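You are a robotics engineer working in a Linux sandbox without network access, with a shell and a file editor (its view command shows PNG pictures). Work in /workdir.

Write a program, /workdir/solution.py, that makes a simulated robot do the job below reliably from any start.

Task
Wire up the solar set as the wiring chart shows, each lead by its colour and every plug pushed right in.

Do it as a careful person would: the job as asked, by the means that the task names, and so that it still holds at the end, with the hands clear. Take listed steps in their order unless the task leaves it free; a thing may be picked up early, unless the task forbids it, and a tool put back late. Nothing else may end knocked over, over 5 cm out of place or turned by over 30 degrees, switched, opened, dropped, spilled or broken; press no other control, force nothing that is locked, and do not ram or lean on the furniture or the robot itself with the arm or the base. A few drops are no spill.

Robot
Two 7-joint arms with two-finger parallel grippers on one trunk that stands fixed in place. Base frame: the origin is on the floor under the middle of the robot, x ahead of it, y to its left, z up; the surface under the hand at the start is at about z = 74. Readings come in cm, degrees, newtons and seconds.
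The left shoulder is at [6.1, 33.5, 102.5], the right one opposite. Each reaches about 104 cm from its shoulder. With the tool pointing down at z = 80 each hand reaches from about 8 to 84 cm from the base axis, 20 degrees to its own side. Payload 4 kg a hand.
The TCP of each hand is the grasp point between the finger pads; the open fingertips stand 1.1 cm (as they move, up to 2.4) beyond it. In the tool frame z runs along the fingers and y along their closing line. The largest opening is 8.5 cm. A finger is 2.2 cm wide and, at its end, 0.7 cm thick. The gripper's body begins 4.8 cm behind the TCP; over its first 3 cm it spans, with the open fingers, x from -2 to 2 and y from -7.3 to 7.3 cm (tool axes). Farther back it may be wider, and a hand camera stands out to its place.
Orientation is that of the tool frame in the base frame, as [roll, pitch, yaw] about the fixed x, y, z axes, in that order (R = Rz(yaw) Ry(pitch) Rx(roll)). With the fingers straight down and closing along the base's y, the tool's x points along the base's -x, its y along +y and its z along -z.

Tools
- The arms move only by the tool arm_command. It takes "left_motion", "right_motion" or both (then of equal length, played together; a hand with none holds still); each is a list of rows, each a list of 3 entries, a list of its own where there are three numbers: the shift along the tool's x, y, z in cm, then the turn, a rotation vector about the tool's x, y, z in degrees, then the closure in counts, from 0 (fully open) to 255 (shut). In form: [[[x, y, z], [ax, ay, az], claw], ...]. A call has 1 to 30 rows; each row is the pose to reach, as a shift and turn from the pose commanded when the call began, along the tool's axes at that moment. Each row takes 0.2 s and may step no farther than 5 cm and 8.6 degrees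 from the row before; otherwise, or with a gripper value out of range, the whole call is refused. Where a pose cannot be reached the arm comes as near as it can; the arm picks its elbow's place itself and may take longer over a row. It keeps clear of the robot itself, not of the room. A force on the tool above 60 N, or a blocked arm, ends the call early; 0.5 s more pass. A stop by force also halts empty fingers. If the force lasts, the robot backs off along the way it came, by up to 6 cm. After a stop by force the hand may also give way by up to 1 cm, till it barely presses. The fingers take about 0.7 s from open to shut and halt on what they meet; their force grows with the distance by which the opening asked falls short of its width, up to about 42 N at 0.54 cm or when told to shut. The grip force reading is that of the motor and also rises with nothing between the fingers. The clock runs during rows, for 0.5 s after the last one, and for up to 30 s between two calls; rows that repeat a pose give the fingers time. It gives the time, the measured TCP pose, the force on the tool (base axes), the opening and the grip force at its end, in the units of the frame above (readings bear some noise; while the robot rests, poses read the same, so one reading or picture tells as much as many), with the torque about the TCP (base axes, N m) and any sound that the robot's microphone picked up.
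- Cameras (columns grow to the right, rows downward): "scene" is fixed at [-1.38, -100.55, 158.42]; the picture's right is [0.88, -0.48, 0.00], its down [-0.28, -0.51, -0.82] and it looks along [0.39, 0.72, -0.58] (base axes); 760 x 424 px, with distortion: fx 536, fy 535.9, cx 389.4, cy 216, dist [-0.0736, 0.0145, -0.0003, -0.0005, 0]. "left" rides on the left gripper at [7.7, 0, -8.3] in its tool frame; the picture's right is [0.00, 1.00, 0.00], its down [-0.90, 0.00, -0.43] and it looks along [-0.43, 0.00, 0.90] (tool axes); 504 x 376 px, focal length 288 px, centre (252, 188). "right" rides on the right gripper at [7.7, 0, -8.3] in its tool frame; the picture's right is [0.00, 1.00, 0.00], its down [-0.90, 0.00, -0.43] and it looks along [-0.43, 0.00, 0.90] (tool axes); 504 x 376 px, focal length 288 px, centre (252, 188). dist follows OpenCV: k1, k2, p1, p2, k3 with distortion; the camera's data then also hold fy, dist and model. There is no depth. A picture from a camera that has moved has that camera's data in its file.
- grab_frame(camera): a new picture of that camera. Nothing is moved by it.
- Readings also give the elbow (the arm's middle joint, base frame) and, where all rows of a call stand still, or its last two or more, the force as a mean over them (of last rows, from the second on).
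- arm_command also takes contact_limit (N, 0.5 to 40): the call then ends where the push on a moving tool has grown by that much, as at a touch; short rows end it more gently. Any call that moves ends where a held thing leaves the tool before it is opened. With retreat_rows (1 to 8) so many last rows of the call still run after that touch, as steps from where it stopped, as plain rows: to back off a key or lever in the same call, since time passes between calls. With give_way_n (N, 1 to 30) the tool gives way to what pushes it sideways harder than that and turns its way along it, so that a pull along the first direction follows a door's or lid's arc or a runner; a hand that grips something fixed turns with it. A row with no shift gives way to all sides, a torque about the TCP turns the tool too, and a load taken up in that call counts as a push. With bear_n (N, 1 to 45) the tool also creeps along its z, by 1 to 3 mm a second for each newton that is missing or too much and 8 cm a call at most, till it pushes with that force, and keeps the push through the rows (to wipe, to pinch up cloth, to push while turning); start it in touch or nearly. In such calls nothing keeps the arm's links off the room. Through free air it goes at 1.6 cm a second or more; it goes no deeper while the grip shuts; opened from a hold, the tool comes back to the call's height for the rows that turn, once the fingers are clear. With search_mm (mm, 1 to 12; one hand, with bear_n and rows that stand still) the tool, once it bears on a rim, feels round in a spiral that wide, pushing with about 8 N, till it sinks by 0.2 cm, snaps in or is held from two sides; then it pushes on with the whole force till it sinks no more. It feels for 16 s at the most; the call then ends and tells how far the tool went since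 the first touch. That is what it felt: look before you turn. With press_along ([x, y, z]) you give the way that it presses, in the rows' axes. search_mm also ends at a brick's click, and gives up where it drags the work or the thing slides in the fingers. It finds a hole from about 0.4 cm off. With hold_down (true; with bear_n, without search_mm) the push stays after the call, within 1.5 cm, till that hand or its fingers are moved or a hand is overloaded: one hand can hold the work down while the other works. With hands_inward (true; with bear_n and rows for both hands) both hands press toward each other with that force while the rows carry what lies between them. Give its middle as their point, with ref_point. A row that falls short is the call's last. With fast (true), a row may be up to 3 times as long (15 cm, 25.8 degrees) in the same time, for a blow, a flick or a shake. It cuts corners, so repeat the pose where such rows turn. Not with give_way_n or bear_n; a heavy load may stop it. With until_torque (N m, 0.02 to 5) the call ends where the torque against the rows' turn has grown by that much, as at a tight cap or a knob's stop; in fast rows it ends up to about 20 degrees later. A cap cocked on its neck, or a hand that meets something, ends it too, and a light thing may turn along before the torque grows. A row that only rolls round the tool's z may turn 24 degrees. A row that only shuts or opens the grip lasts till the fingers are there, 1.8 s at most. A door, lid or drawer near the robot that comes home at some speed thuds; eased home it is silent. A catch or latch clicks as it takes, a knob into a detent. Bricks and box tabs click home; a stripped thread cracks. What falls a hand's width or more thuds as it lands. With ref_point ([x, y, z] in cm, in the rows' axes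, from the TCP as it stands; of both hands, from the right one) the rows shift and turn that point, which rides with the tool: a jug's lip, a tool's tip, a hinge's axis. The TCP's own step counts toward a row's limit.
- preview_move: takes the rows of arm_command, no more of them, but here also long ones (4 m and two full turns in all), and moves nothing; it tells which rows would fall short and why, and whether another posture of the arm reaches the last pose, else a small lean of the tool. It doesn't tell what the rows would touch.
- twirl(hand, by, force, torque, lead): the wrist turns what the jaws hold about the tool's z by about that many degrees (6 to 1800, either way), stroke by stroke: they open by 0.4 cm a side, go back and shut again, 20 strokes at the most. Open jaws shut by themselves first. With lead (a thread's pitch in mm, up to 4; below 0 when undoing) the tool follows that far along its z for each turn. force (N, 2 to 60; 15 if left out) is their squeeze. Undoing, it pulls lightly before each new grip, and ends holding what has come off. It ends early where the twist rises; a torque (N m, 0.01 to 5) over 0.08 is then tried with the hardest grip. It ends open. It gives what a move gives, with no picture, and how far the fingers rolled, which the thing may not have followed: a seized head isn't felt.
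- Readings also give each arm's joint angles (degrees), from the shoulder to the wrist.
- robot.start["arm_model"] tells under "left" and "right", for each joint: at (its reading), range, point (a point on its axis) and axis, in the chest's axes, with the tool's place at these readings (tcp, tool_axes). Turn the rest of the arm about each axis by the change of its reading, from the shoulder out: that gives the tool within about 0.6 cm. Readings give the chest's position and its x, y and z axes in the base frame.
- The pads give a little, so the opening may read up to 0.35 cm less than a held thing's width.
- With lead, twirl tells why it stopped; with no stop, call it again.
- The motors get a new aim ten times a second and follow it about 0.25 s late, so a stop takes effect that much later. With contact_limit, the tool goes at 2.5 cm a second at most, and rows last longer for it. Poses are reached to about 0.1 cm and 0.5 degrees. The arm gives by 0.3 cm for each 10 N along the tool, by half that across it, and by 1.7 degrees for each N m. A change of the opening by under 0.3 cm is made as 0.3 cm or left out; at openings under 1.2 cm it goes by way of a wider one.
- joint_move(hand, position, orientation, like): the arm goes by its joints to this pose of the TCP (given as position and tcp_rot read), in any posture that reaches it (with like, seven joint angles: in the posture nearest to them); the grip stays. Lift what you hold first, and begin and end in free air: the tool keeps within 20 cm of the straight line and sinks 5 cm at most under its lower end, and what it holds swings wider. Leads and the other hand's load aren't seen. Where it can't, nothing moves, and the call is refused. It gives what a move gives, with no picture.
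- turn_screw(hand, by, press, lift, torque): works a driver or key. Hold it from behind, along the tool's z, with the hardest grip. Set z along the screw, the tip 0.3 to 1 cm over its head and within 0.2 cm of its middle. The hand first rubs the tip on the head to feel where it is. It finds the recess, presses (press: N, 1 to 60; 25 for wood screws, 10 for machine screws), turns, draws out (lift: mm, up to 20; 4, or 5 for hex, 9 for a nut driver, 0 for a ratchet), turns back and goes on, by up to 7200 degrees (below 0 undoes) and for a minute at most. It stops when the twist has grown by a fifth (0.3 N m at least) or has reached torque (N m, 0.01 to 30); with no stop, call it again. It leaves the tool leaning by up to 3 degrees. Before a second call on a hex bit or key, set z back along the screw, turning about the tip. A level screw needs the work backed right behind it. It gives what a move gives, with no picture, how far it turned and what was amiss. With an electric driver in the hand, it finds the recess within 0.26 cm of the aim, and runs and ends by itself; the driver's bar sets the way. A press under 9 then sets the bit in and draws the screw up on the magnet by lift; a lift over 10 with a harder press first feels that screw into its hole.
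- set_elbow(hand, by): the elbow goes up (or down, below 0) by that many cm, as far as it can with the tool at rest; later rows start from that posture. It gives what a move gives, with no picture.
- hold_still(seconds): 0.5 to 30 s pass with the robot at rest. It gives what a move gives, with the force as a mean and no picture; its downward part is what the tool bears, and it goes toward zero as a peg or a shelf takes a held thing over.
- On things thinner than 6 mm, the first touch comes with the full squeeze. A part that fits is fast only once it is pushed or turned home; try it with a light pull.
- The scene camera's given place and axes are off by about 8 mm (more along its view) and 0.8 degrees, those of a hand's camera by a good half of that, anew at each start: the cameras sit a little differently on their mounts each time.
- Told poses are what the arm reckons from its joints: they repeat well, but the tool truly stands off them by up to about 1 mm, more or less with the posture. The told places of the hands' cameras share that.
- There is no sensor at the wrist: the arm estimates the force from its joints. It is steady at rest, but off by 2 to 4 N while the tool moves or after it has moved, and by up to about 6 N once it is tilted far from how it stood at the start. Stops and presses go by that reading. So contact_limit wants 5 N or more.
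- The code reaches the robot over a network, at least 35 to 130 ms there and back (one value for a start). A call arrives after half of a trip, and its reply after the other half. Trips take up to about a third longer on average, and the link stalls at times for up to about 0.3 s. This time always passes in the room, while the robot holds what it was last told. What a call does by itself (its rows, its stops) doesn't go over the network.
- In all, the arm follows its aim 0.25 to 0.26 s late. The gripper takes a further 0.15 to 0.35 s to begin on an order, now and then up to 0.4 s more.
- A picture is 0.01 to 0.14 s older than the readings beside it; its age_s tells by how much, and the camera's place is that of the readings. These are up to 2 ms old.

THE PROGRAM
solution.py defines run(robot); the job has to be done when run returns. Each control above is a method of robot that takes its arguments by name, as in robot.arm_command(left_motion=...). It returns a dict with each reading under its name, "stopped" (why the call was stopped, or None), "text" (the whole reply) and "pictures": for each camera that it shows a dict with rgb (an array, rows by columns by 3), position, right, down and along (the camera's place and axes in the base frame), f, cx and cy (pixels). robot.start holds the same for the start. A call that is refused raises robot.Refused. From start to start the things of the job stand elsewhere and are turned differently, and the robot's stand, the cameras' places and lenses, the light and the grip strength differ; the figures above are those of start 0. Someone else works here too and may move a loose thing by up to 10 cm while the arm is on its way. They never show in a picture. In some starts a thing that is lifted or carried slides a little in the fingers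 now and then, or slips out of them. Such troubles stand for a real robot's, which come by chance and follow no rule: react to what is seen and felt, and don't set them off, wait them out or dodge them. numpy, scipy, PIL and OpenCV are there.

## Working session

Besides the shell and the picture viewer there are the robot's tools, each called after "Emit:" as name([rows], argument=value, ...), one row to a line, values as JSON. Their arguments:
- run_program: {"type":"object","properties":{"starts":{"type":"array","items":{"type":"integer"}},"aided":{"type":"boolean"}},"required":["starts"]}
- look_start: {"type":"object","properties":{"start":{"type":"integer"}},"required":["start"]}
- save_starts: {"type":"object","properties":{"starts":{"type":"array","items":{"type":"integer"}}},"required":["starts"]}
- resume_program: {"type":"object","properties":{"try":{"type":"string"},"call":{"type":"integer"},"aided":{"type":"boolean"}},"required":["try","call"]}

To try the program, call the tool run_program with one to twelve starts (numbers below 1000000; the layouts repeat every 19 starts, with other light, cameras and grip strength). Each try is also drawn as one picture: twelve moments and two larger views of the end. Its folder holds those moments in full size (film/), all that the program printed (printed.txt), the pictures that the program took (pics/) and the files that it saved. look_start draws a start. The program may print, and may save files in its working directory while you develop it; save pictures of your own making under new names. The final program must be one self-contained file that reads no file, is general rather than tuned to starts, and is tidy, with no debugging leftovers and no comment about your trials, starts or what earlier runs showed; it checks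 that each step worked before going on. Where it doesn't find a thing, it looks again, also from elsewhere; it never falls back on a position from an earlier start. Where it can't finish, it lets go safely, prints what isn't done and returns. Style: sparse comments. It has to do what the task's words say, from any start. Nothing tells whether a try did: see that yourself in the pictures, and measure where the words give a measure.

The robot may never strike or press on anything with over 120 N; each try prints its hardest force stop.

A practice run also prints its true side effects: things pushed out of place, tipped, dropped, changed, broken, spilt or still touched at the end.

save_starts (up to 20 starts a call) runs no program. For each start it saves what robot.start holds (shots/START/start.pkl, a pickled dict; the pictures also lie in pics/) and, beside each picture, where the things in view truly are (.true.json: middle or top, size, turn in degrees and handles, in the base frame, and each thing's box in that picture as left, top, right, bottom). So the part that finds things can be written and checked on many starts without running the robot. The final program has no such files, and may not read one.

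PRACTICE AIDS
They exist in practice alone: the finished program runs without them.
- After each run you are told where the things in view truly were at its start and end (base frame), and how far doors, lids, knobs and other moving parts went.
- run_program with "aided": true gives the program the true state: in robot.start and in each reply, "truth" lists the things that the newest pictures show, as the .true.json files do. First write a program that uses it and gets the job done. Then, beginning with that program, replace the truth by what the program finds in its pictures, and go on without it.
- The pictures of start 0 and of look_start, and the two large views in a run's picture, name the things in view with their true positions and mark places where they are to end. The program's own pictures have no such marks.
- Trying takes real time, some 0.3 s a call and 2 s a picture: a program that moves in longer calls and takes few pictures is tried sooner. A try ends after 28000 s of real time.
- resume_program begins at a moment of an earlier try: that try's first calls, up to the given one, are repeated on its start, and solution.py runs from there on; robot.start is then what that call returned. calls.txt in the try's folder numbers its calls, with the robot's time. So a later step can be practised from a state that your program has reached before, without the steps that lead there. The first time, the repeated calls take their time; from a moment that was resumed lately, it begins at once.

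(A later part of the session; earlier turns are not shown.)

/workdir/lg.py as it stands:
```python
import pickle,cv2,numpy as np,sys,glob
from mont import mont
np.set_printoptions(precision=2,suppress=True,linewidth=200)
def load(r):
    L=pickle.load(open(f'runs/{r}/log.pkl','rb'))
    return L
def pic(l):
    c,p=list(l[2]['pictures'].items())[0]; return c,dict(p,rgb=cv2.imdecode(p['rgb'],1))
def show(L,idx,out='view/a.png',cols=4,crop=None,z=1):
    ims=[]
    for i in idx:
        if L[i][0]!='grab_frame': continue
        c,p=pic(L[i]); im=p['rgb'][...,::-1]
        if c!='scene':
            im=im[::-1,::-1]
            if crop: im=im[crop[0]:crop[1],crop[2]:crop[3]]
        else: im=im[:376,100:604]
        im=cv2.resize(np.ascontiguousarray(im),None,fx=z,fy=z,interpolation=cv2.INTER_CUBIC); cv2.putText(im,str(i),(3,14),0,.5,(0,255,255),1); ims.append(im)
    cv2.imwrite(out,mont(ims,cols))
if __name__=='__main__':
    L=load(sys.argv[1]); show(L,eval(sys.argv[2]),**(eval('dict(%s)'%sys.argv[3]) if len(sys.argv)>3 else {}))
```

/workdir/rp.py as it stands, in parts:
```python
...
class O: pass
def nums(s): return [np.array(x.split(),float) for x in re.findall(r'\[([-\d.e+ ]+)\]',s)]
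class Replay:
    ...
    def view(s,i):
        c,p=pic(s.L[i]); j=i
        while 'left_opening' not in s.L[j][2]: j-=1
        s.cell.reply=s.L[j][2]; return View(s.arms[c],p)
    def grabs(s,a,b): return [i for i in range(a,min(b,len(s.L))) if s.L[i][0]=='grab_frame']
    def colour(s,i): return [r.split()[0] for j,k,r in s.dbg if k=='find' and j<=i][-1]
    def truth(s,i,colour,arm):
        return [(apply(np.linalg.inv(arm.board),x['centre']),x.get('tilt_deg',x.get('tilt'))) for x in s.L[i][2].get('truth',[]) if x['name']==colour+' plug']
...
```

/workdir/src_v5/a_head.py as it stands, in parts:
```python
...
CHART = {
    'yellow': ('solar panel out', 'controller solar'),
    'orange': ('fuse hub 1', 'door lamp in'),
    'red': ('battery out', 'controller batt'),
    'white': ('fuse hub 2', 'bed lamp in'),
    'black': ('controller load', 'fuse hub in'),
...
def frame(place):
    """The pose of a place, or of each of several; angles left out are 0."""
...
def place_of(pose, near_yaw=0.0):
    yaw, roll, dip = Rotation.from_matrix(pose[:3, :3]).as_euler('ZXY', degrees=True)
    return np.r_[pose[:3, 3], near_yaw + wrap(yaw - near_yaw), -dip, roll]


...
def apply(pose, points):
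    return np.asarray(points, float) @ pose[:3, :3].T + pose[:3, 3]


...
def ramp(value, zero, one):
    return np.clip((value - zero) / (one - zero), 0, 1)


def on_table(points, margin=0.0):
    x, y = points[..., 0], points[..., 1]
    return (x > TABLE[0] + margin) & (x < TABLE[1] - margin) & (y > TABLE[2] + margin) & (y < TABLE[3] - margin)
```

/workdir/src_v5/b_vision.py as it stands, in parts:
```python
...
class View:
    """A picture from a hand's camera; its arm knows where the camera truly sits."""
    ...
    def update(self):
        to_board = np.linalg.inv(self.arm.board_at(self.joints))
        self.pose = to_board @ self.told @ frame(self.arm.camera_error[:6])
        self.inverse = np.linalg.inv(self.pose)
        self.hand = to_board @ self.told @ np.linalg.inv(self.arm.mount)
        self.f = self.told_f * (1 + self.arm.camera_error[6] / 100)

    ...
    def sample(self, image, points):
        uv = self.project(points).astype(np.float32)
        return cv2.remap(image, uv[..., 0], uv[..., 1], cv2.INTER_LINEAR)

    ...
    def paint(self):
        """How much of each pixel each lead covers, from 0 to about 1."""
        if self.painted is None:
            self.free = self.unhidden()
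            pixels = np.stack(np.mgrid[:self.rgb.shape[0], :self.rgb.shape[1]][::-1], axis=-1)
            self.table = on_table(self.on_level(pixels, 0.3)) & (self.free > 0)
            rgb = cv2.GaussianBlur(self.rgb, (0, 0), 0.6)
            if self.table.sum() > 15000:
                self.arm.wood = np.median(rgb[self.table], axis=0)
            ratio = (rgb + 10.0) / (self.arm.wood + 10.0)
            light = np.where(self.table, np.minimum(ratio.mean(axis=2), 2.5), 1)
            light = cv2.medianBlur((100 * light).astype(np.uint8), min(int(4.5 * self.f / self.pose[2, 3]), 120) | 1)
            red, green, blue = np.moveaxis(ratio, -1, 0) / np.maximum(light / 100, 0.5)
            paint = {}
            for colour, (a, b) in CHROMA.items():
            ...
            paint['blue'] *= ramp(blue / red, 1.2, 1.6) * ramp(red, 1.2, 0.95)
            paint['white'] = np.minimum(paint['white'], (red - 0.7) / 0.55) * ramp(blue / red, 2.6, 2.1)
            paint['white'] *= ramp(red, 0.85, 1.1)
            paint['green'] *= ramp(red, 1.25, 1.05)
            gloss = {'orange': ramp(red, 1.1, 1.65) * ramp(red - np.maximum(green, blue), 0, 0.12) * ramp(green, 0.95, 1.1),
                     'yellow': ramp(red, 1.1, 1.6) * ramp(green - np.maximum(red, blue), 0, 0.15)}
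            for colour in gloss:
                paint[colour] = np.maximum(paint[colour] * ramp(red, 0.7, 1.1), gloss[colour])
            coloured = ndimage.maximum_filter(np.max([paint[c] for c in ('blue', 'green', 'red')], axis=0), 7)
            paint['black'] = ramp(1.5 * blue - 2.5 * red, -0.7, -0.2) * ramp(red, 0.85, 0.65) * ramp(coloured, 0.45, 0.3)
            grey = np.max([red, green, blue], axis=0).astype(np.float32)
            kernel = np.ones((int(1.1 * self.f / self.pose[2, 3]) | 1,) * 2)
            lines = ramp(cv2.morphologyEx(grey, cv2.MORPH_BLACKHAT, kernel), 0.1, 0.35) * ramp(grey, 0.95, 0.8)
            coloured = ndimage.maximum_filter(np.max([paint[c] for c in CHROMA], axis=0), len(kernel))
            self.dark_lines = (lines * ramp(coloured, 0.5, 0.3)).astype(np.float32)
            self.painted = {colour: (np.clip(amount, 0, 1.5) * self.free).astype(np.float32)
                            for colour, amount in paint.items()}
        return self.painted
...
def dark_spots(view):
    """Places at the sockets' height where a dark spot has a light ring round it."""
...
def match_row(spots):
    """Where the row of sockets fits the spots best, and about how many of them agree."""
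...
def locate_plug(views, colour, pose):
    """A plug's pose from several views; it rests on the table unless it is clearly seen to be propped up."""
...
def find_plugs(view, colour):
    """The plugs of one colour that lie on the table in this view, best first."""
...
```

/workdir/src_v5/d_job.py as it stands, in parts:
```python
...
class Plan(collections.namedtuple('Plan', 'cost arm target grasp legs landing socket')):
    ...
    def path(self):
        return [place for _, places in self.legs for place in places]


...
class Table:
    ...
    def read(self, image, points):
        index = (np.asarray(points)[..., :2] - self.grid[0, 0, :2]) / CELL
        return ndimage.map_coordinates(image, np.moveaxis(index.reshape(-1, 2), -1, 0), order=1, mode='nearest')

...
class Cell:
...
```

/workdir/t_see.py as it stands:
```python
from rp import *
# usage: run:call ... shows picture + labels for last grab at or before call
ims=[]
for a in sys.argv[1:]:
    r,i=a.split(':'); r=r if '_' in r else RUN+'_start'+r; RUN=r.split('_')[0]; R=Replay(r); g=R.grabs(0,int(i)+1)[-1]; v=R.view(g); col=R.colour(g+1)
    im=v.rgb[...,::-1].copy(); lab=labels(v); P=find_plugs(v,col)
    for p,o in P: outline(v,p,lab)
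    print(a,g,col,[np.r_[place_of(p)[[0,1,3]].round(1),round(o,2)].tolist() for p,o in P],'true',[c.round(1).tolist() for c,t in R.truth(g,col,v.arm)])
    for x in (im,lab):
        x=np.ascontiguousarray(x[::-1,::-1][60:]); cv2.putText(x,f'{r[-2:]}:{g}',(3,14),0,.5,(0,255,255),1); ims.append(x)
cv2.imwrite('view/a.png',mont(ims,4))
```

```bash
cd /workdir; export OMP_NUM_THREADS=1 OPENBLAS_NUM_THREADS=1; python3 t_see.py 028_start55:140 55:189 55:239 55:244
```

```text
028_start55:140 140 orange [] true []
55:189 189 orange [[-17.5, -42.9, -94.9, 0.58]] true []
55:239 239 orange [[-17.9, -67.2, -97.2, 0.66]] true []
55:244 243 orange [[-17.9, -67.7, -96.4, 0.73]] true []
```

View /workdir/view/a.png

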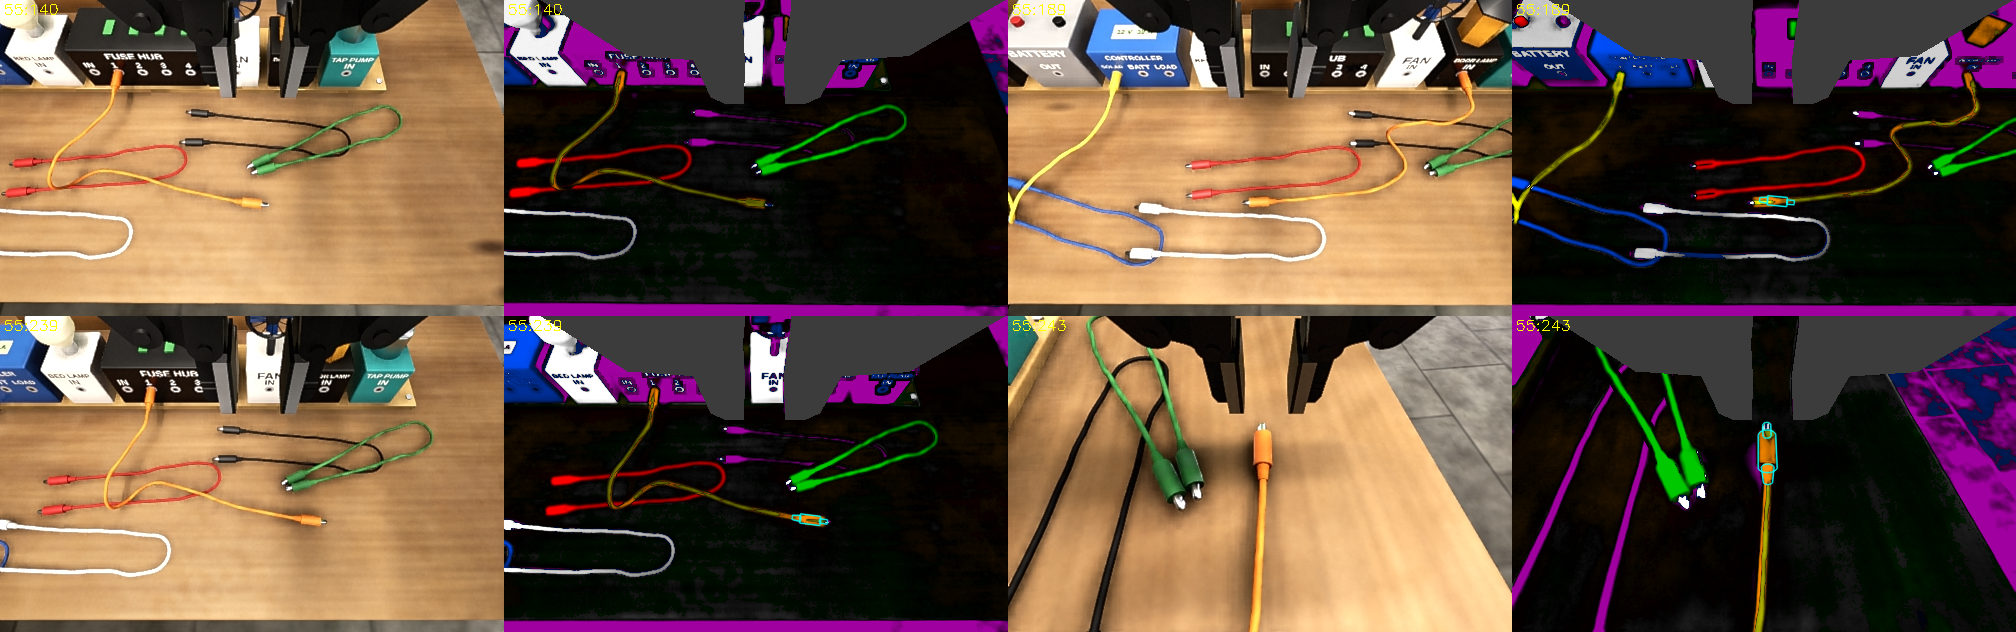

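Emit:
save_starts(starts=[200,201,202,203,204,205,206,207,208,209,210,211,212,213,214,215,216,217,218,219])

```text
shots/200: start.pkl, pics/000_scene.true.json, pics/000_right.true.json, pics/000_left.true.json
shots/201: start.pkl, pics/000_scene.true.json, pics/000_right.true.json, pics/000_left.true.json
shots/202: start.pkl, pics/000_scene.true.json, pics/000_right.true.json, pics/000_left.true.json
shots/203: start.pkl, pics/000_scene.true.json, pics/000_right.true.json, pics/000_left.true.json
shots/204: start.pkl, pics/000_scene.true.json, pics/000_right.true.json, pics/000_left.true.json
shots/205: start.pkl, pics/000_scene.true.json, pics/000_right.true.json, pics/000_left.true.json
shots/206: start.pkl, pics/000_scene.true.json, pics/000_right.true.json, pics/000_left.true.json
shots/207: start.pkl, pics/000_scene.true.json, pics/000_right.true.json, pics/000_left.true.json
shots/208: start.pkl, pics/000_scene.true.json, pics/000_right.true.json, pics/000_left.true.json
shots/209: start.pkl, pics/000_scene.true.json, pics/000_right.true.json, pics/000_left.true.json
shots/210: start.pkl, pics/000_scene.true.json, pics/000_right.true.json, pics/000_left.true.json
shots/211: start.pkl, pics/000_scene.true.json, pics/000_right.true.json, pics/000_left.true.json
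shots/212: start.pkl, pics/000_scene.true.json, pics/000_right.true.json, pics/000_left.true.json
shots/213: start.pkl, pics/000_scene.true.json, pics/000_right.true.json, pics/000_left.true.json
shots/214: start.pkl, pics/000_scene.true.json, pics/000_right.true.json, pics/000_left.true.json
shots/215: start.pkl, pics/000_scene.true.json, pics/000_right.true.json, pics/000_left.true.json
shots/216: start.pkl, pics/000_scene.true.json, pics/000_right.true.json, pics/000_left.true.json
shots/217: start.pkl, pics/000_scene.true.json, pics/000_right.true.json, pics/000_left.true.json
shots/218: start.pkl, pics/000_scene.true.json, pics/000_right.true.json, pics/000_left.true.json
shots/219: start.pkl, pics/000_scene.true.json, pics/000_right.true.json, pics/000_left.true.json
```

Emit:
save_starts(starts=[220,221,222,223,224,225,226,227,228,229,230,231,232,233,234,235,236,237,238,239])

```text
shots/220: start.pkl, pics/000_scene.true.json, pics/000_right.true.json, pics/000_left.true.json
shots/221: start.pkl, pics/000_scene.true.json, pics/000_right.true.json, pics/000_left.true.json
shots/222: start.pkl, pics/000_scene.true.json, pics/000_right.true.json, pics/000_left.true.json
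shots/223: start.pkl, pics/000_scene.true.json, pics/000_right.true.json, pics/000_left.true.json
shots/224: start.pkl, pics/000_scene.true.json, pics/000_right.true.json, pics/000_left.true.json
shots/225: start.pkl, pics/000_scene.true.json, pics/000_right.true.json, pics/000_left.true.json
shots/226: start.pkl, pics/000_scene.true.json, pics/000_right.true.json, pics/000_left.true.json
shots/227: start.pkl, pics/000_scene.true.json, pics/000_right.true.json, pics/000_left.true.json
shots/228: start.pkl, pics/000_scene.true.json, pics/000_right.true.json, pics/000_left.true.json
shots/229: start.pkl, pics/000_scene.true.json, pics/000_right.true.json, pics/000_left.true.json
shots/230: start.pkl, pics/000_scene.true.json, pics/000_right.true.json, pics/000_left.true.json
shots/231: start.pkl, pics/000_scene.true.json, pics/000_right.true.json, pics/000_left.true.json
shots/232: start.pkl, pics/000_scene.true.json, pics/000_right.true.json, pics/000_left.true.json
shots/233: start.pkl, pics/000_scene.true.json, pics/000_right.true.json, pics/000_left.true.json
shots/234: start.pkl, pics/000_scene.true.json, pics/000_right.true.json, pics/000_left.true.json
shots/235: start.pkl, pics/000_scene.true.json, pics/000_right.true.json, pics/000_left.true.json
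shots/236: start.pkl, pics/000_scene.true.json, pics/000_right.true.json, pics/000_left.true.json
shots/237: start.pkl, pics/000_scene.true.json, pics/000_right.true.json, pics/000_left.true.json
shots/238: start.pkl, pics/000_scene.true.json, pics/000_right.true.json, pics/000_left.true.json
shots/239: start.pkl, pics/000_scene.true.json, pics/000_right.true.json, pics/000_left.true.json
```

Emit:
save_starts(starts=[240,241,242,243,244,245,246,247,248,249,250,251,252,253,254,255,256,257,258,55])

```text
shots/240: start.pkl, pics/000_scene.true.json, pics/000_right.true.json, pics/000_left.true.json
shots/241: start.pkl, pics/000_scene.true.json, pics/000_right.true.json, pics/000_left.true.json
shots/242: start.pkl, pics/000_scene.true.json, pics/000_right.true.json, pics/000_left.true.json
shots/243: start.pkl, pics/000_scene.true.json, pics/000_right.true.json, pics/000_left.true.json
shots/244: start.pkl, pics/000_scene.true.json, pics/000_right.true.json, pics/000_left.true.json
shots/245: start.pkl, pics/000_scene.true.json, pics/000_right.true.json, pics/000_left.true.json
shots/246: start.pkl, pics/000_scene.true.json, pics/000_right.true.json, pics/000_left.true.json
shots/247: start.pkl, pics/000_scene.true.json, pics/000_right.true.json, pics/000_left.true.json
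shots/248: start.pkl, pics/000_scene.true.json, pics/000_right.true.json, pics/000_left.true.json
shots/249: start.pkl, pics/000_scene.true.json, pics/000_right.true.json, pics/000_left.true.json
shots/250: start.pkl, pics/000_scene.true.json, pics/000_right.true.json, pics/000_left.true.json
shots/251: start.pkl, pics/000_scene.true.json, pics/000_right.true.json, pics/000_left.true.json
shots/252: start.pkl, pics/000_scene.true.json, pics/000_right.true.json, pics/000_left.true.json
shots/253: start.pkl, pics/000_scene.true.json, pics/000_right.true.json, pics/000_left.true.json
shots/254: start.pkl, pics/000_scene.true.json, pics/000_right.true.json, pics/000_left.true.json
shots/255: start.pkl, pics/000_scene.true.json, pics/000_right.true.json, pics/000_left.true.json
shots/256: start.pkl, pics/000_scene.true.json, pics/000_right.true.json, pics/000_left.true.json
shots/257: start.pkl, pics/000_scene.true.json, pics/000_right.true.json, pics/000_left.true.json
shots/258: start.pkl, pics/000_scene.true.json, pics/000_right.true.json, pics/000_left.true.json
shots/55: start.pkl, pics/000_scene.true.json, pics/000_right.true.json, pics/000_left.true.json
```

```bash
cd /workdir; ls shots | sort -n | tr '\n' ' '; ls shots/0 shots/0/pics; cat t_paint.py; python3 -c "
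import json;d=json.load(open('shots/0/pics/000_left.true.json'));print(str(d)[:700])"
```

```text
0 1 2 3 4 5 6 7 8 9 10 11 12 13 14 15 16 17 18 55 200 201 202 203 204 205 206 207 208 209 210 211 212 213 214 215 216 217 218 219 220 221 222 223 224 225 226 227 228 229 230 231 232 233 234 235 236 237 238 239 240 241 242 243 244 245 246 247 248 249 250 251 252 253 254 255 256 257 258 shots/0:
pics
start.pkl

shots/0/pics:
000_left.json
000_left.png
000_left.true.json
000_right.json
000_right.png
000_right.true.json
000_scene.json
000_scene.png
000_scene.true.json
import pickle,sys,time,json
exec(open('src/a_head.py').read()+open('src/b_vision.py').read()+open('src/c_arm.py').read())
from mont import mont
COLOURS=list(CHART)
BGR={'yellow':(0,255,255),'red':(0,0,255),'blue':(255,80,0),'orange':(0,140,255),'green':(0,200,0),'white':(255,255,255),'black':(160,0,160)}
def labels(v):
    P=v.paint(); S=np.array([P[c] for c in COLOURS]); k=S.argmax(0); m=np.minimum(S.max(0),1)
    im=(np.array([BGR[c] for c in COLOURS])[k]*m[...,None]).astype(np.uint8); im[v.free==0]=(60,60,60)
    return im
class O: pass
if __name__=='__main__':
    co=pickle.load(open('coarse.pkl','rb')); ims=[]
    for k in range(19):
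        s=pickle.load(open(f'shots/{k}/start.pkl','rb')); (_,yaw,org),_=co[k]
        cell=O(); cell.robot=O(); cell.robot.start=s; cell.reply=s
        for c in ['left','right']:
            a=Arm(cell,c); a.board=frame([*org,74,yaw]); v=View(a,s['pictures'][c]); a.wood=np.array([148,114,81])
            im=labels(v); t=time.time(); out=[]
            tr=[(x['name'],apply(np.linalg.inv(a.board),x['centre'])) for x in json.load(open(f'shots/{k}/pics/000_{c}.true.json'))['things'] if 'plug' in x['name']]
            for col in COLOURS:
                for p,o in find_plugs(v,col):
                    q=v.project(apply(p,[[0,0,0],[3,0,0]])).astype(int); cv2.arrowedLine(im,tuple(q[0]),tuple(q[1]),(255,255,0),1)
                    out.append('%s%.2f%s'%(col[:3],o,'' if abs(place_of(p)[3]-90)<50 else '!!!'))
            print(k,c,' '.join(out),round(time.time()-t,1))
            ims.append(im[::-1,::-1][110:])
    cv2.imwrite('view/a.png',mont(ims[:20],4)); cv2.imwrite('view/b.png',mont(ims[20:],4))
{'time_s': 0.0, 'things': [{'name': 'yellow lead', 'centre': [55.1, 7.5, 74.3], 'corners': [[60.7, 2.6, 74.2], [58.5, 16.8, 74.6], [48.5, 8.5, 74.7], [50.4, 2.8, 74.3]], 'top_z': 74.7, 'box': [184, 131, 278, 208]}, {'name': 'yellow plug', 'centre': [53.9, 17.8, 74.6], 'size': [1.2, 1.2, 4.6], 'yaw': 19.0, 'tilt': 90, 'foot_top_z': [74.0, 75.2], 'box': [273, 163, 300, 173]}, {'name': 'yellow plug', 'centre': [58.0, 18.8, 74.6], 'size': [1.2, 1.2, 4.6], 'yaw': -170.0, 'tilt': 90, 'foot_top_z': [74.0, 75.2], 'box': [278, 186, 305, 196]}, {'name': 'red lead', 'centre': [53.1, -15.4, 74.5], 'corners': [[58.4, -22.9, 74.3], [50.4, -5.1, 74.7], [46.2, -6.5, 74.6], [55.9, -24.2, 74.2]], 'top_z': 74.
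```

```bash
cd /workdir; export OMP_NUM_THREADS=1 OPENBLAS_NUM_THREADS=1; cat > t_light.py <<'E'
from rp import *
import json,os,multiprocessing as mp
def views_of(k):
    ro=O(); ro.start=pickle.load(open(f'shots/{k}/start.pkl','rb')); cell=Cell(ro)
    T={a.side:json.load(open(f'shots/{k}/pics/000_{a.side}.true.json'))['things'] for a in cell.arms}
    V=[View(a,ro.start['pictures'][a.side]) for a in cell.arms]
    f=f'shots/{k}/board.pkl'
    if not os.path.exists(f): pickle.dump(match_row(np.concatenate([dark_spots(v) for v in V])),open(f,'wb'))
    votes,place=pickle.load(open(f,'rb'))
    bx,by={0:(62,31),1:(0,0)}.get(-1,(np.round((place[0]-62)/5)*5+62,np.round((place[1]-31)/5)*5+31))
    for v in V: v.arm.site=v.arm.board=frame(place+[0,0,74,0]); v.update()
    return V,T,votes,place
def one(k):
    V,T,votes,place=views_of(k); out=[]
    for v in V:
        v.paint(); 
        if v.table.sum()<15000: continue
        for col in CHART:
            P=find_plugs(v,col); tr=[apply(np.linalg.inv(v.arm.board),x['centre']) for x in T[v.arm.side] if x['name']==col+' plug']
            for c in tr:
                ring=c+np.array([[0,0,0],[1.5,3,0],[-1.5,3,0],[1.5,-3,0],[-1.5,-3,0]])
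                if v.sample(v.free,ring[None]).min()<1 or not on_table(c,2) or min([9]+[np.linalg.norm(c-d) for d in tr if d is not c])<3.6: continue
                m=[(np.linalg.norm(p[:2,3]-c[:2]),o,place_of(p)[3]) for p,o in P]; m=min(m,default=(9,0,0))
                o=m[1] if m[0]<1.8 else 0
                out.append((k,v.arm.side,col,o if abs(m[2]-90)<75 else -o,*v.arm.wood))
    return votes,place,out
if __name__=='__main__':
    K=sorted(map(int,os.listdir('shots')))
    with mp.Pool(2) as p: Rz=p.map(one,K)
    print('votes',np.percentile([r[0] for r in Rz],[0,5,25,50]).round(1))
    A=[x for r in Rz for x in r[2]]; pickle.dump(A,open('light.pkl','wb'))
    W=np.array([x[4:] for x in A]); print('wood',np.percentile(W,[0,5,25,50,75,95,100],axis=0).astype(int).tolist())
    for col in CHART:
        s=''
        for lo,hi in ((0,135),(135,165),(165,190),(190,205),(205,256)):
            o=np.array([x[3] for x in A if x[2]==col and lo<=x[4]<hi])
            s+=' | %3d ok%3d%% med %.2f'%(len(o),100*np.mean(o>.66),np.median(o)) if len(o) else ' | -'
        print(col[:3],s)
E
time python3 t_light.py
```

```text
votes [3.2 4.4 7.3 9.6]
wood [[89, 70, 46], [122, 94, 63], [137, 107, 75], [149, 119, 83], [166, 131, 92], [184, 146, 107], [224, 169, 124]]
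yel  |  36 ok100% med 0.83 |  53 ok100% med 0.81 |  21 ok100% med 0.82 | - | -
ora  | - | - | - | - | -
red  |  50 ok 96% med 0.86 | 144 ok100% med 0.87 |  63 ok 98% med 0.88 |   6 ok100% med 0.89 |   4 ok100% med 0.82
whi  |  41 ok100% med 0.81 | 110 ok100% med 0.79 |  55 ok100% med 0.79 |   2 ok100% med 0.76 |   2 ok100% med 0.76
bla  |  19 ok 68% med 0.70 | 102 ok 65% med 0.69 |  55 ok 60% med 0.68 |   6 ok 66% med 0.67 |   4 ok 25% med 0.62
gre  | - | - | - | - | -
blu  |  44 ok100% med 0.86 |  71 ok100% med 0.86 |  23 ok100% med 0.85 | - | -
real	0m39.942s
user	1m14.053s
sys	0m1.146s
```

```bash
cd /workdir; export OMP_NUM_THREADS=1 OPENBLAS_NUM_THREADS=1; cat > t_rgb.py <<'E'
from rp import *
import multiprocessing as mp
def one(d):
    R=Replay(d[5:]); out=[]
    for i,k,t in R.dbg:
        if k=='hover':
            col=R.colour(i); p=nums(t)[0]
            for g in R.grabs(0,i+1)[-2:]:
                v=R.view(g); v.paint()
                pts=apply(frame(p),np.mgrid[-1:1.01:.25,-.3:.31:.15,0:1].reshape(3,-1).T)
                px=v.sample(v.rgb,pts[None])[0].astype(float)
                out.append((d[5:],g,col,v.arm.wood.copy(),px,p,float(t.split()[-2])))
    return out
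if __name__=='__main__':
    with mp.Pool(2) as p: A=[x for r in p.map(one,sorted(glob.glob('runs/028_*')+glob.glob('runs/014_*')+glob.glob('runs/013_*'))) for x in r]
    pickle.dump(A,open('rgb.pkl','wb'))
    for col in ('orange','yellow'):
        B=sorted([x for x in A if x[2]==col],key=lambda x:x[3][0])
        for x in B[::12]+B[-14:]: print(col[:3],x[0],x[1],x[3].astype(int),np.median(x[4],0).astype(int),np.percentile(x[4],90,axis=0).astype(int),x[6])
E
time python3 t_rgb.py
```

```text
multiprocessing.pool.RemoteTraceback: 
"""
Traceback (most recent call last):
  File "/workdir/t_rgb.py", line 4, in one
    R=Replay(d[5:]); out=[]
  File "/workdir/rp.py", line 15, in __init__
    s.L=load(r); s.name=r; s.dbg=[]
        ~~~~^^^
  File "/workdir/lg.py", line 5, in load
    L=pickle.load(open(f'runs/{r}/log.pkl','rb'))
                  ~~~~^^^^^^^^^^^^^^^^^^^^^^^^^^
FileNotFoundError: [Errno 2] No such file or directory: 'runs/013_start0/log.pkl'
"""

The above exception was the direct cause of the following exception:

Traceback (most recent call last):
  File "/workdir/t_rgb.py", line 15, in <module>
    with mp.Pool(2) as p: A=[x for r in p.map(one,sorted(glob.glob('runs/028_*')+glob.glob('runs/014_*')+glob.glob('runs/013_*'))) for x in r]
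                                        ~~~~~^^^^^^^^^^^^^^^^^^^^^^^^^^^^^^^^^^^^^^^^^^^^^^^^^^^^^^^^^^^^^^^^^^^^^^^^^^^^^^^^^^^^^
FileNotFoundError: [Errno 2] No such file or directory: 'runs/013_start0/log.pkl'

real	0m20.869s
user	0m32.049s
sys	0m4.343s
```

```bash
cd /workdir; export OMP_NUM_THREADS=1 OPENBLAS_NUM_THREADS=1; for d in runs/0*; do [ -f $d/log.pkl ] || rm -rf $d; done; ls runs | tr '\n' ' '; time python3 t_rgb.py
```

```text
013_start12 013_start18 013_start6 014_start1 014_start10 014_start11 014_start12 014_start16 014_start2 014_start3 014_start4 014_start5 014_start9 028_start38 028_start44 028_start45 028_start46 028_start47 028_start49 028_start51 028_start52 028_start53 028_start54 028_start55 028_start56 ora 028_start38 176 [75 57 38] [167  86  29] [183  97  34] 0.72
ora 028_start38 163 [90 68 45] [112  54  16] [126  62  21] 0.78
ora 028_start46 151 [110  84  54] [165  77  22] [187  90  27] 0.76
ora 028_start54 228 [118  89  57] [201 101  31] [212 113  42] 0.83
ora 014_start5 143 [125  96  60] [184  87  27] [207 109  38] 0.72
ora 028_start54 246 [131 103  70] [201 107  34] [212 117  40] 0.89
ora 028_start45 141 [137 104  73] [216 113  37] [233 133  51] 0.77
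ora 014_start11 223 [146 114  78] [231 135  45] [243 150  56] 0.79
ora 028_start45 82 [156 118  85] [171  80  25] [193  95  35] 0.75
ora 013_start6 124 [171 124  82] [220 119  44] [240 143  56] 0.81
ora 014_start9 99 [159 117  80] [241 160  68] [252 189 107] 0.7
ora 028_start52 176 [159 115  74] [207 103  35] [218 116  43] 0.83
ora 013_start18 143 [160 127  92] [211 117  48] [242 149  65] 0.81
ora 014_start1 110 [160 126  97] [195 103  42] [242 142  61] 0.77
ora 028_start46 184 [160 125  87] [255 206 102] [255 219 122] 0.65
ora 013_start6 127 [167 122  80] [218 116  42] [239 141  56] 0.81
ora 028_start55 965 [170 125  80] [232 121  52] [254 145  63] 0.82
ora 013_start18 155 [171 135  98] [239 141  58] [255 172  79] 0.81
ora 013_start6 124 [171 124  82] [220 119  44] [240 143  56] 0.81
ora 028_start55 968 [176 130  82] [255 140  46] [255 161  61] 0.82
ora 028_start55 246 [197 148  97] [255 178  67] [255 214  97] 0.36
ora 028_start55 117 [210 151  97] [255 129  40] [255 156  54] 0.77
ora 028_start55 243 [210 156 101] [255 156  63] [255 176  70] 0.36
ora 028_start55 114 [219 159 104] [240 115  38] [255 151  50] 0.77
yel 014_start2 30 [74 61 44] [117 101  21] [156 139  36] 0.82
yel 013_start12 33 [93 72 51] [167 143  33] [176 151  37] 0.89
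yel 028_start52 63 [104  74  46] [181 147  33] [199 167  43] 0.88
yel 013_start18 35 [112  83  55] [208 172  50] [222 190  64] 0.82
yel 014_start5 62 [118  90  57] [225 214  75] [231 221  83] 0.85
yel 028_start54 138 [121  88  55] [161 133  31] [191 163  44] 0.81
yel 028_start55 61 [124  93  57] [224 208  69] [228 212  74] 0.87
yel 014_start9 41 [131  96  63] [168 138  29] [200 175  51] 0.8
yel 013_start18 118 [138 113  80] [232 213  62] [243 227  70] 0.84
yel 014_start1 59 [154 127  99] [253 237  75] [255 255 104] 0.83
yel 028_start45 58 [168 130  95] [253 239  74] [255 255 113] 0.8
yel 014_start1 59 [154 127  99] [253 237  75] [255 255 104] 0.83
yel 014_start11 82 [154 123  89] [254 250 121] [255 255 132] 0.72
yel 028_start53 59 [154 127  94] [249 236  83] [255 253 103] 0.86
yel 028_start53 62 [154 125  92] [254 253 101] [255 255 107] 0.86
yel 013_start6 33 [156 112  72] [252 220  68] [255 232  82] 0.84
yel 028_start45 33 [158 123  88] [237 208  63] [251 229  72] 0.76
yel 028_start45 61 [158 121  87] [254 247  83] [255 255 108] 0.8
yel 028_start45 30 [159 123  89] [253 250  88] [255 255 103] 0.76
yel 014_start11 168 [162 132  97] [255 254 119] [255 255 146] 0.74
yel 014_start11 105 [166 134  96] [203 178  54] [246 223  73] 0.76
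yel 014_start9 72 [166 130  93] [246 232 110] [250 247 137] 0.7
yel 013_start6 69 [167 128  88] [248 219  87] [255 235 103] 0.63
yel 028_start45 58 [168 130  95] [253 239  74] [255 255 113] 0.8
yel 013_start6 72 [204 159 111] [255 254 125] [255 255 155] 0.63
real	0m26.376s
user	0m43.307s
sys	0m6.510s
```

```bash
cd /workdir; export OMP_NUM_THREADS=1 OPENBLAS_NUM_THREADS=1; cat > t_ov.py <<'E'
from rp import *
import multiprocessing as mp
# re-runs plug finding and hovering on logged pictures: t_ov.py tag colours [gain]
tag,cols=sys.argv[1],sys.argv[2].split(','); gain=float(sys.argv[3]) if len(sys.argv)>3 else 1
def bright(v):
    if gain!=1:
        v.rgb=np.clip(v.rgb*gain,0,255).astype(np.uint8)
    return v
def one(d):
    R=Replay(d[5:]); out={}
    for a in R.cell.arms:
        if a.wood is not None: a.wood=a.wood*gain
    for i,k,t in R.dbg:
        if k=='find' and t.split()[0] in cols and R.L[i][0]=='grab_frame':
            col=t.split()[0]; v=bright(R.view(i)); P=find_plugs(v,col)
            out[d[5:],i,col,'find']=([np.r_[place_of(p)[[0,1,3]],o] for p,o in P],v.arm.wood[0],[c for c,_ in R.truth(i,col,v.arm)])
        if k=='hover' and R.colour(i) in cols:
            col=R.colour(i); V=[bright(R.view(g)) for g in R.grabs(0,i+1)[-2:]]; p=nums(t)[0]
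            near=[(np.linalg.norm(q[:2,3]-p[:2]),q) for q,o in find_plugs(V[0],col) if o>.62]; dist,q=min(near,key=first,default=(9,None))
            q,o=locate_plug(V,col,q) if dist<2.5 else (frame(p),0)
            out[d[5:],i,col,'hover']=([np.r_[place_of(q)[:5],o]],V[0].arm.wood[0],p)
    return out
if __name__=='__main__':
    globals()['dbg']=lambda *a:0
    import rp; rp.dbg=lambda *a:0
    with mp.Pool(2) as p: A={k:v for r in p.map(one,sorted(glob.glob('runs/0*'))) for k,v in r.items()}
    pickle.dump(A,open(f'ov_{tag}.pkl','wb'))
    for col in cols:
        for kind,lim in (('find',.66),('hover',.62)):
            o=np.array([v[0][0][-1] if v[0] else 0 for k,v in A.items() if k[2]==col and k[3]==kind])
            print(tag,col,kind,len(o),'ok %d'%(o>lim).sum(),np.percentile(o,[10,25,50,75]).round(2))
E
time python3 t_ov.py old orange,yellow,black; python3 t_ov.py old13 orange,yellow,black,red,white,green,blue 1.35
```

```text
old orange find 117 ok 72 [0.   0.   0.76 0.82]
old orange hover 57 ok 56 [0.71 0.76 0.79 0.81]
old yellow find 68 ok 68 [0.79 0.81 0.84 0.86]
old yellow hover 61 ok 61 [0.74 0.77 0.81 0.85]
old black find 97 ok 90 [0.67 0.72 0.75 0.77]
old black hover 58 ok 58 [0.73 0.77 0.84 0.88]
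old13 orange find 117 ok 27 [0.   0.   0.   0.64]
old13 orange hover 57 ok 47 [0.32 0.69 0.74 0.78]
old13 yellow find 68 ok 57 [0.64 0.73 0.78 0.82]
old13 yellow hover 61 ok 56 [0.71 0.76 0.81 0.84]
old13 black find 97 ok 89 [0.66 0.71 0.75 0.77]
old13 black hover 58 ok 58 [0.73 0.76 0.83 0.87]
old13 red find 62 ok 59 [0.75 0.84 0.86 0.88]
old13 red hover 53 ok 53 [0.8  0.82 0.84 0.85]
old13 white find 65 ok 58 [0.66 0.77 0.78 0.8 ]
old13 white hover 56 ok 55 [0.75 0.79 0.82 0.86]
old13 green find 65 ok 57 [0.63 0.81 0.84 0.86]
old13 green hover 54 ok 54 [0.78 0.79 0.81 0.82]
old13 blue find 97 ok 96 [0.73 0.82 0.85 0.87]
old13 blue hover 65 ok 65 [0.76 0.79 0.81 0.83]
real	0m55.654s
user	1m42.411s
sys	0m0.783s
```

```bash
cd /workdir; export OMP_NUM_THREADS=1 OPENBLAS_NUM_THREADS=1; python3 - <<'E'
p='src/b_vision.py'; s=open(p).read()
a="""            coloured = ndimage.maximum_filter(np.max([paint[c] for c in ('blue', 'green', 'red')], axis=0), 7)
"""
assert s.count(a)==1
s=s.replace(a,"""            # Overexposed orange has its red clipped, and would pass for a weak yellow.
            glare = ramp(rgb[..., 0], 232, 248) * ramp(rgb[..., 1], 230, 214) * ramp(blue / green, 0.92, 0.75)
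            paint['orange'], paint['yellow'] = np.maximum(paint['orange'], glare), paint['yellow'] * (1 - glare)
"""+a)
open(p,'w').write(s)
E
python3 - <<'E'
import numpy as np
print((np.array([100,250],np.uint8)-232), (np.array([100,250],np.uint8)-232)/16)
E
sed -i 's/glare = ramp(rgb\[..., 0\], 232, 248) \* ramp(rgb\[..., 1\], 230, 214)/glare = ramp(rgb[..., 0], 232, 248) * ramp(rgb[..., 1], 230, 214)/; s/rgb = cv2.GaussianBlur(self.rgb, (0, 0), 0.6)$/rgb = cv2.GaussianBlur(self.rgb, (0, 0), 0.6).astype(float)/' src/b_vision.py; python3 t_ov.py new orange,yellow; python3 t_ov.py new13 orange,yellow 1.35;  python3 t_see.py 028_start55:140 55:189 55:246 028_start45:58
```

```text
[124  18] [7.75  1.125]
new orange find 117 ok 93 [0.   0.7  0.8  0.83]
new orange hover 57 ok 57 [0.73 0.76 0.79 0.81]
new yellow find 68 ok 68 [0.77 0.81 0.82 0.84]
new yellow hover 61 ok 60 [0.74 0.76 0.8  0.85]
new13 orange find 117 ok 51 [0.   0.   0.63 0.74]
new13 orange hover 57 ok 55 [0.69 0.76 0.79 0.83]
new13 yellow find 68 ok 55 [0.   0.72 0.78 0.82]
new13 yellow hover 61 ok 56 [0.72 0.76 0.8  0.83]
028_start55:140 140 orange [[-17.9, -64.7, -96.3, 0.71]] true []
55:189 189 orange [[-17.6, -41.2, 92.5, 0.81], [-4.3, -72.5, -60.8, 0.59]] true []
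55:246 246 orange [[-18.0, -67.9, -96.6, 0.68]] true []
028_start45:58 58 yellow [[-18.4, -0.6, 88.3, 0.82]] true [[-18.4, -0.7, 0.5]]
```

View /workdir/view/a.png

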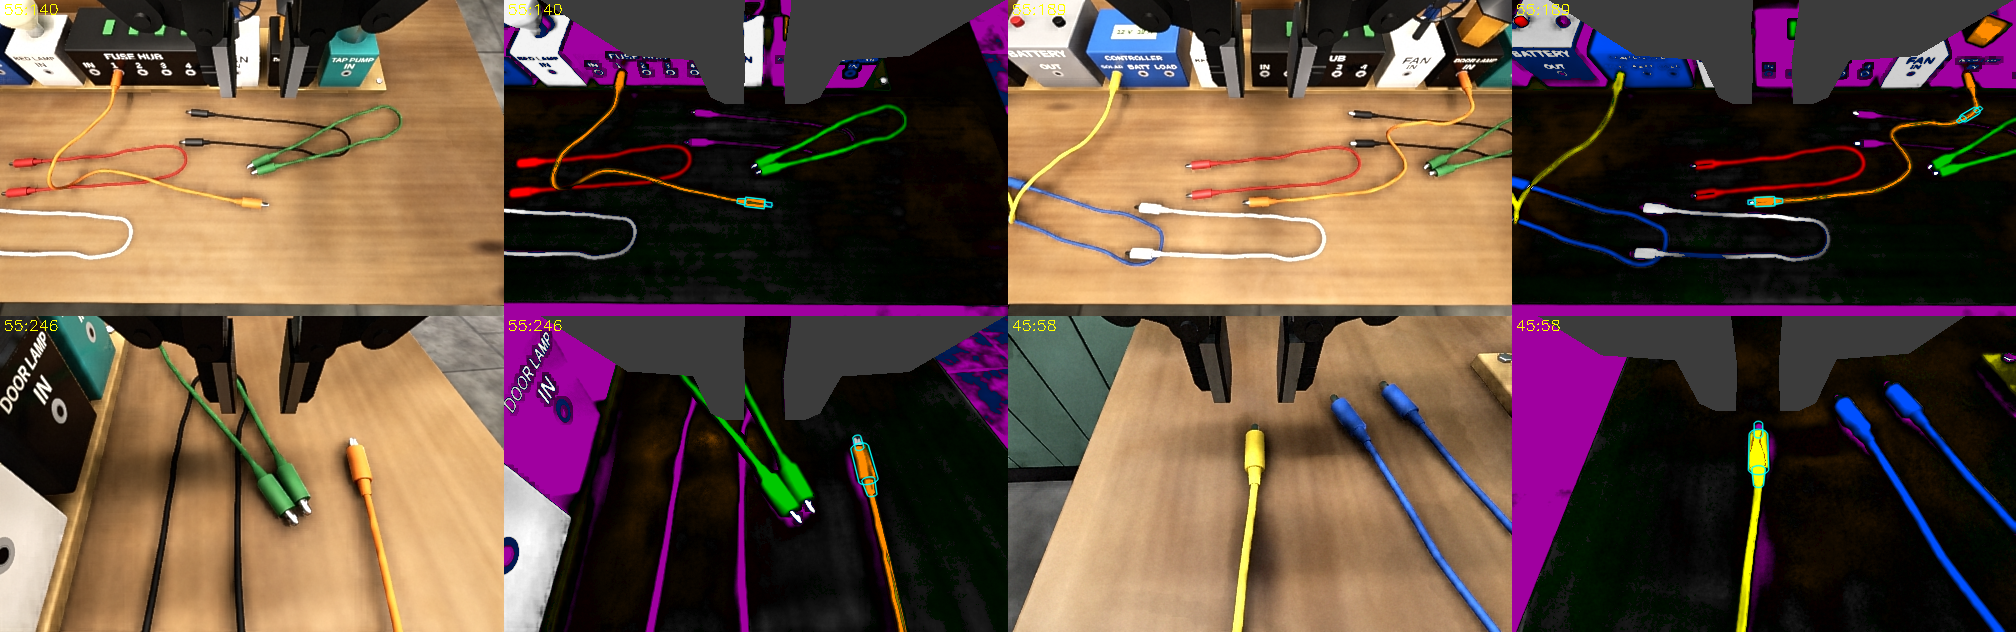

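```bash
cd /workdir; export OMP_NUM_THREADS=1 OPENBLAS_NUM_THREADS=1; python3 - <<'E'
p='src/b_vision.py'; s=open(p).read()
a="""            glare = ramp(rgb[..., 0], 232, 248) * ramp(rgb[..., 1], 230, 214) * ramp(blue / green, 0.92, 0.75)
"""
assert s.count(a)==1
s=s.replace(a,"""            r, g, b = np.moveaxis(rgb, -1, 0)
            glare = ramp(r, 232, 248) * ramp(r - g, 27, 42) * ramp(g - b, 142, 122) * ramp(blue / green, 0.92, 0.75)
""")
open(p,'w').write(s)
E
python3 t_ov.py new orange,yellow; python3 t_ov.py new13 orange,yellow 1.35; cat > t_cmp.py <<'E'
import pickle,sys,numpy as np
np.set_printoptions(precision=2,suppress=True,linewidth=200)
A,B=[pickle.load(open(f'ov_{t}.pkl','rb')) for t in sys.argv[1:3]]
for k in B:
    a,b=A[k][0],B[k][0]
    oa,ob=a[0][-1] if a else 0,b[0][-1] if b else 0
    if k[3]=='hover' and (ob<oa-.05 or np.abs(a[0][:3]-b[0][:3]).max()>.08 or np.abs(a[0][3:5]-b[0][3:5]).max()>3): print(k,a[0],b[0])
    if k[3]=='find' and (ob<oa-.06 or (ob>.66)!=(oa>.66) and '55' not in k[0]): print(k,int(B[k][1]),a[:2],b[:2])
E
python3 t_cmp.py old new | cut -c1-220
```

```text
new orange find 117 ok 92 [0.   0.69 0.8  0.83]
new orange hover 57 ok 57 [0.73 0.76 0.79 0.81]
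new yellow find 68 ok 68 [0.79 0.81 0.84 0.86]
new yellow hover 61 ok 61 [0.74 0.77 0.81 0.85]
new13 orange find 117 ok 49 [0.   0.   0.61 0.74]
new13 orange hover 57 ok 55 [0.68 0.75 0.78 0.82]
new13 yellow find 68 ok 55 [0.   0.72 0.78 0.82]
new13 yellow hover 61 ok 56 [0.71 0.76 0.81 0.84]
('013_start6', 147, 'orange', 'find') 173 [] [array([-18.12, -21.79,  92.37,   0.77])]
('014_start9', 99, 'orange', 'hover') [ -8.61 -32.47   0.6  111.16  -0.     0.7 ] [ -8.68 -32.3    0.6  111.01  -0.     0.75]
('028_start45', 107, 'orange', 'find') 165 [] [array([-16.57, -15.64,  83.81,   0.77])]
('028_start51', 146, 'orange', 'find') 161 [] [array([-20.84, -67.12, -73.49,   0.8 ])]
('028_start52', 165, 'orange', 'find') 162 [] [array([-12.03, -44.32,  78.86,   0.82])]
('028_start55', 246, 'orange', 'hover') [-17.85 -67.82   0.69 -95.99  -3.     0.36] [-17.96 -67.81   0.6  -97.1   -0.     0.66]
```

```bash
cd /workdir; export OMP_NUM_THREADS=1 OPENBLAS_NUM_THREADS=1; ALL=orange,yellow,black,red,white,green,blue; python3 t_ov.py new $ALL >/dev/null; python3 t_ov.py new12 $ALL 1.2 > /dev/null;  python3 t_ov.py new07 $ALL 0.7 > /dev/null; python3 - <<'E'
import pickle,numpy as np,collections
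A=pickle.load(open('ov_new.pkl','rb'))
print('wood',np.percentile([v[1] for k,v in A.items() if k[3]=='find'],[0,5,25,50,75,95,100]))
for t in ('new12','new07'):
    B=pickle.load(open(f'ov_{t}.pkl','rb')); bad=collections.defaultdict(list)
    for k in B:
        a,b=A[k][0],B[k][0]; oa,ob=a[0][-1] if a else 0,b[0][-1] if b else 0; lim=.66 if k[3]=='find' else .62
        if oa>lim>=ob: bad[k[2],k[3]].append(f'{k[0][1:3]}_{k[0][9:]}:{k[1]}({int(B[k][1])},{ob:.2f})')
    for k,v in bad.items(): print(t,k,len(v),*v[:12])
E
```

```text
wood [ 97. 119. 139. 151. 169. 220. 251.]
new12 ('orange', 'find') 22 13_18:211(187,0.65) 13_18:225(214,0.63) 13_18:228(196,0.59) 13_6:147(207,0.00) 14_1:102(181,0.61) 28_45:107(197,0.00) 28_51:146(193,0.00) 28_51:149(184,0.00) 28_55:140(245,0.00) 28_55:146(255,0.00) 28_55:152(247,0.65) 28_55:158(255,0.00)
new12 ('blue', 'find') 1 13_18:517(191,0.63)
new12 ('yellow', 'find') 6 13_6:54(213,0.60) 13_6:65(207,0.00) 14_11:160(192,0.62) 14_9:64(181,0.00) 28_45:54(216,0.00) 28_47:67(181,0.66)
new12 ('yellow', 'hover') 4 13_6:72(244,0.32) 14_11:82(184,0.60) 14_11:168(194,0.56) 14_9:72(199,0.49)
new12 ('white', 'find') 1 28_53:261(223,0.00)
new12 ('orange', 'hover') 1 28_55:246(236,0.33)
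new12 ('white', 'hover') 1 28_55:421(254,0.26)
new12 ('black', 'find') 1 28_55:439(255,0.66)
new12 ('green', 'find') 2 28_55:565(255,0.00) 28_55:608(255,0.59)
new07 ('orange', 'find') 23 13_18:202(126,0.65) 13_18:225(125,0.66) 13_6:147(121,0.00) 28_45:107(115,0.00) 28_51:146(112,0.00) 28_52:165(113,0.00) 28_55:140(143,0.00) 28_55:146(163,0.00) 28_55:152(145,0.62) 28_55:158(163,0.00) 28_55:189(154,0.00) 28_55:192(149,0.61)
new07 ('yellow', 'hover') 1 13_6:72(142,0.62)
new07 ('orange', 'hover') 1 28_55:246(137,0.36)
```

```bash
cd /workdir; export OMP_NUM_THREADS=1 OPENBLAS_NUM_THREADS=1; cp src/b_vision.py /tmp/b_keep.py; python3 - <<'E'
p='src/b_vision.py'; s=open(p).read()
a=s.index("            # Overexposed orange"); b=s.index("            coloured = ndimage.maximum_filter(np.max([paint[c] for c in ('blue'")
s=s[:a]+"""            # Where the picture is overexposed, clipped channels shift the hue of these two.
            r, g, b = np.moveaxis(rgb, -1, 0)
            orange = ramp(r, 232, 248) * ramp(r - g, 27, 42) * ramp(g - b, 142, 122) * ramp(blue / green, 0.92, 0.75)
            yellow = ramp(g, 230, 245) * ramp(g - b, 50, 75) * ramp(green, 1.1, 1.25)
            paint['orange'] = np.maximum(paint['orange'], orange)
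            paint['yellow'] = np.maximum(paint['yellow'] * (1 - orange), yellow)
"""+s[b:]
open(p,'w').write(s)
E
python3 t_ov.py n2 orange,yellow,white; python3 t_ov.py n212 orange,yellow 1.2; python3 t_cmp.py new n2 | cut -c1-200;  python3 - <<'E'
import pickle,numpy as np
for t in ('new12',):
    A=pickle.load(open(f'ov_{t}.pkl','rb'))
    for col in ('orange','yellow'):
        for kind,lim in (('find',.66),('hover',.62)):
            o=np.array([v[0][0][-1] if v[0] else 0 for k,v in A.items() if k[2]==col and k[3]==kind]); print(t,col,kind,(o>lim).sum())
E
```

```text
n2 orange find 117 ok 92 [0.   0.69 0.8  0.83]
n2 orange hover 57 ok 57 [0.73 0.76 0.79 0.81]
n2 yellow find 68 ok 68 [0.79 0.81 0.83 0.86]
n2 yellow hover 61 ok 61 [0.74 0.77 0.81 0.85]
n2 white find 65 ok 63 [0.77 0.79 0.81 0.82]
n2 white hover 56 ok 56 [0.76 0.78 0.81 0.84]
n212 orange find 117 ok 71 [0.   0.   0.73 0.79]
n212 orange hover 57 ok 56 [0.74 0.76 0.79 0.83]
n212 yellow find 68 ok 68 [0.79 0.81 0.83 0.85]
n212 yellow hover 61 ok 61 [0.72 0.77 0.81 0.85]
('013_start6', 65, 'yellow', 'find') 173 [array([-13.61, -24.75, -82.67,   0.84])] [array([-13.6 , -24.81, -82.58,   0.76])]
new12 orange find 71
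new12 orange hover 56
new12 yellow find 62
new12 yellow hover 57
```

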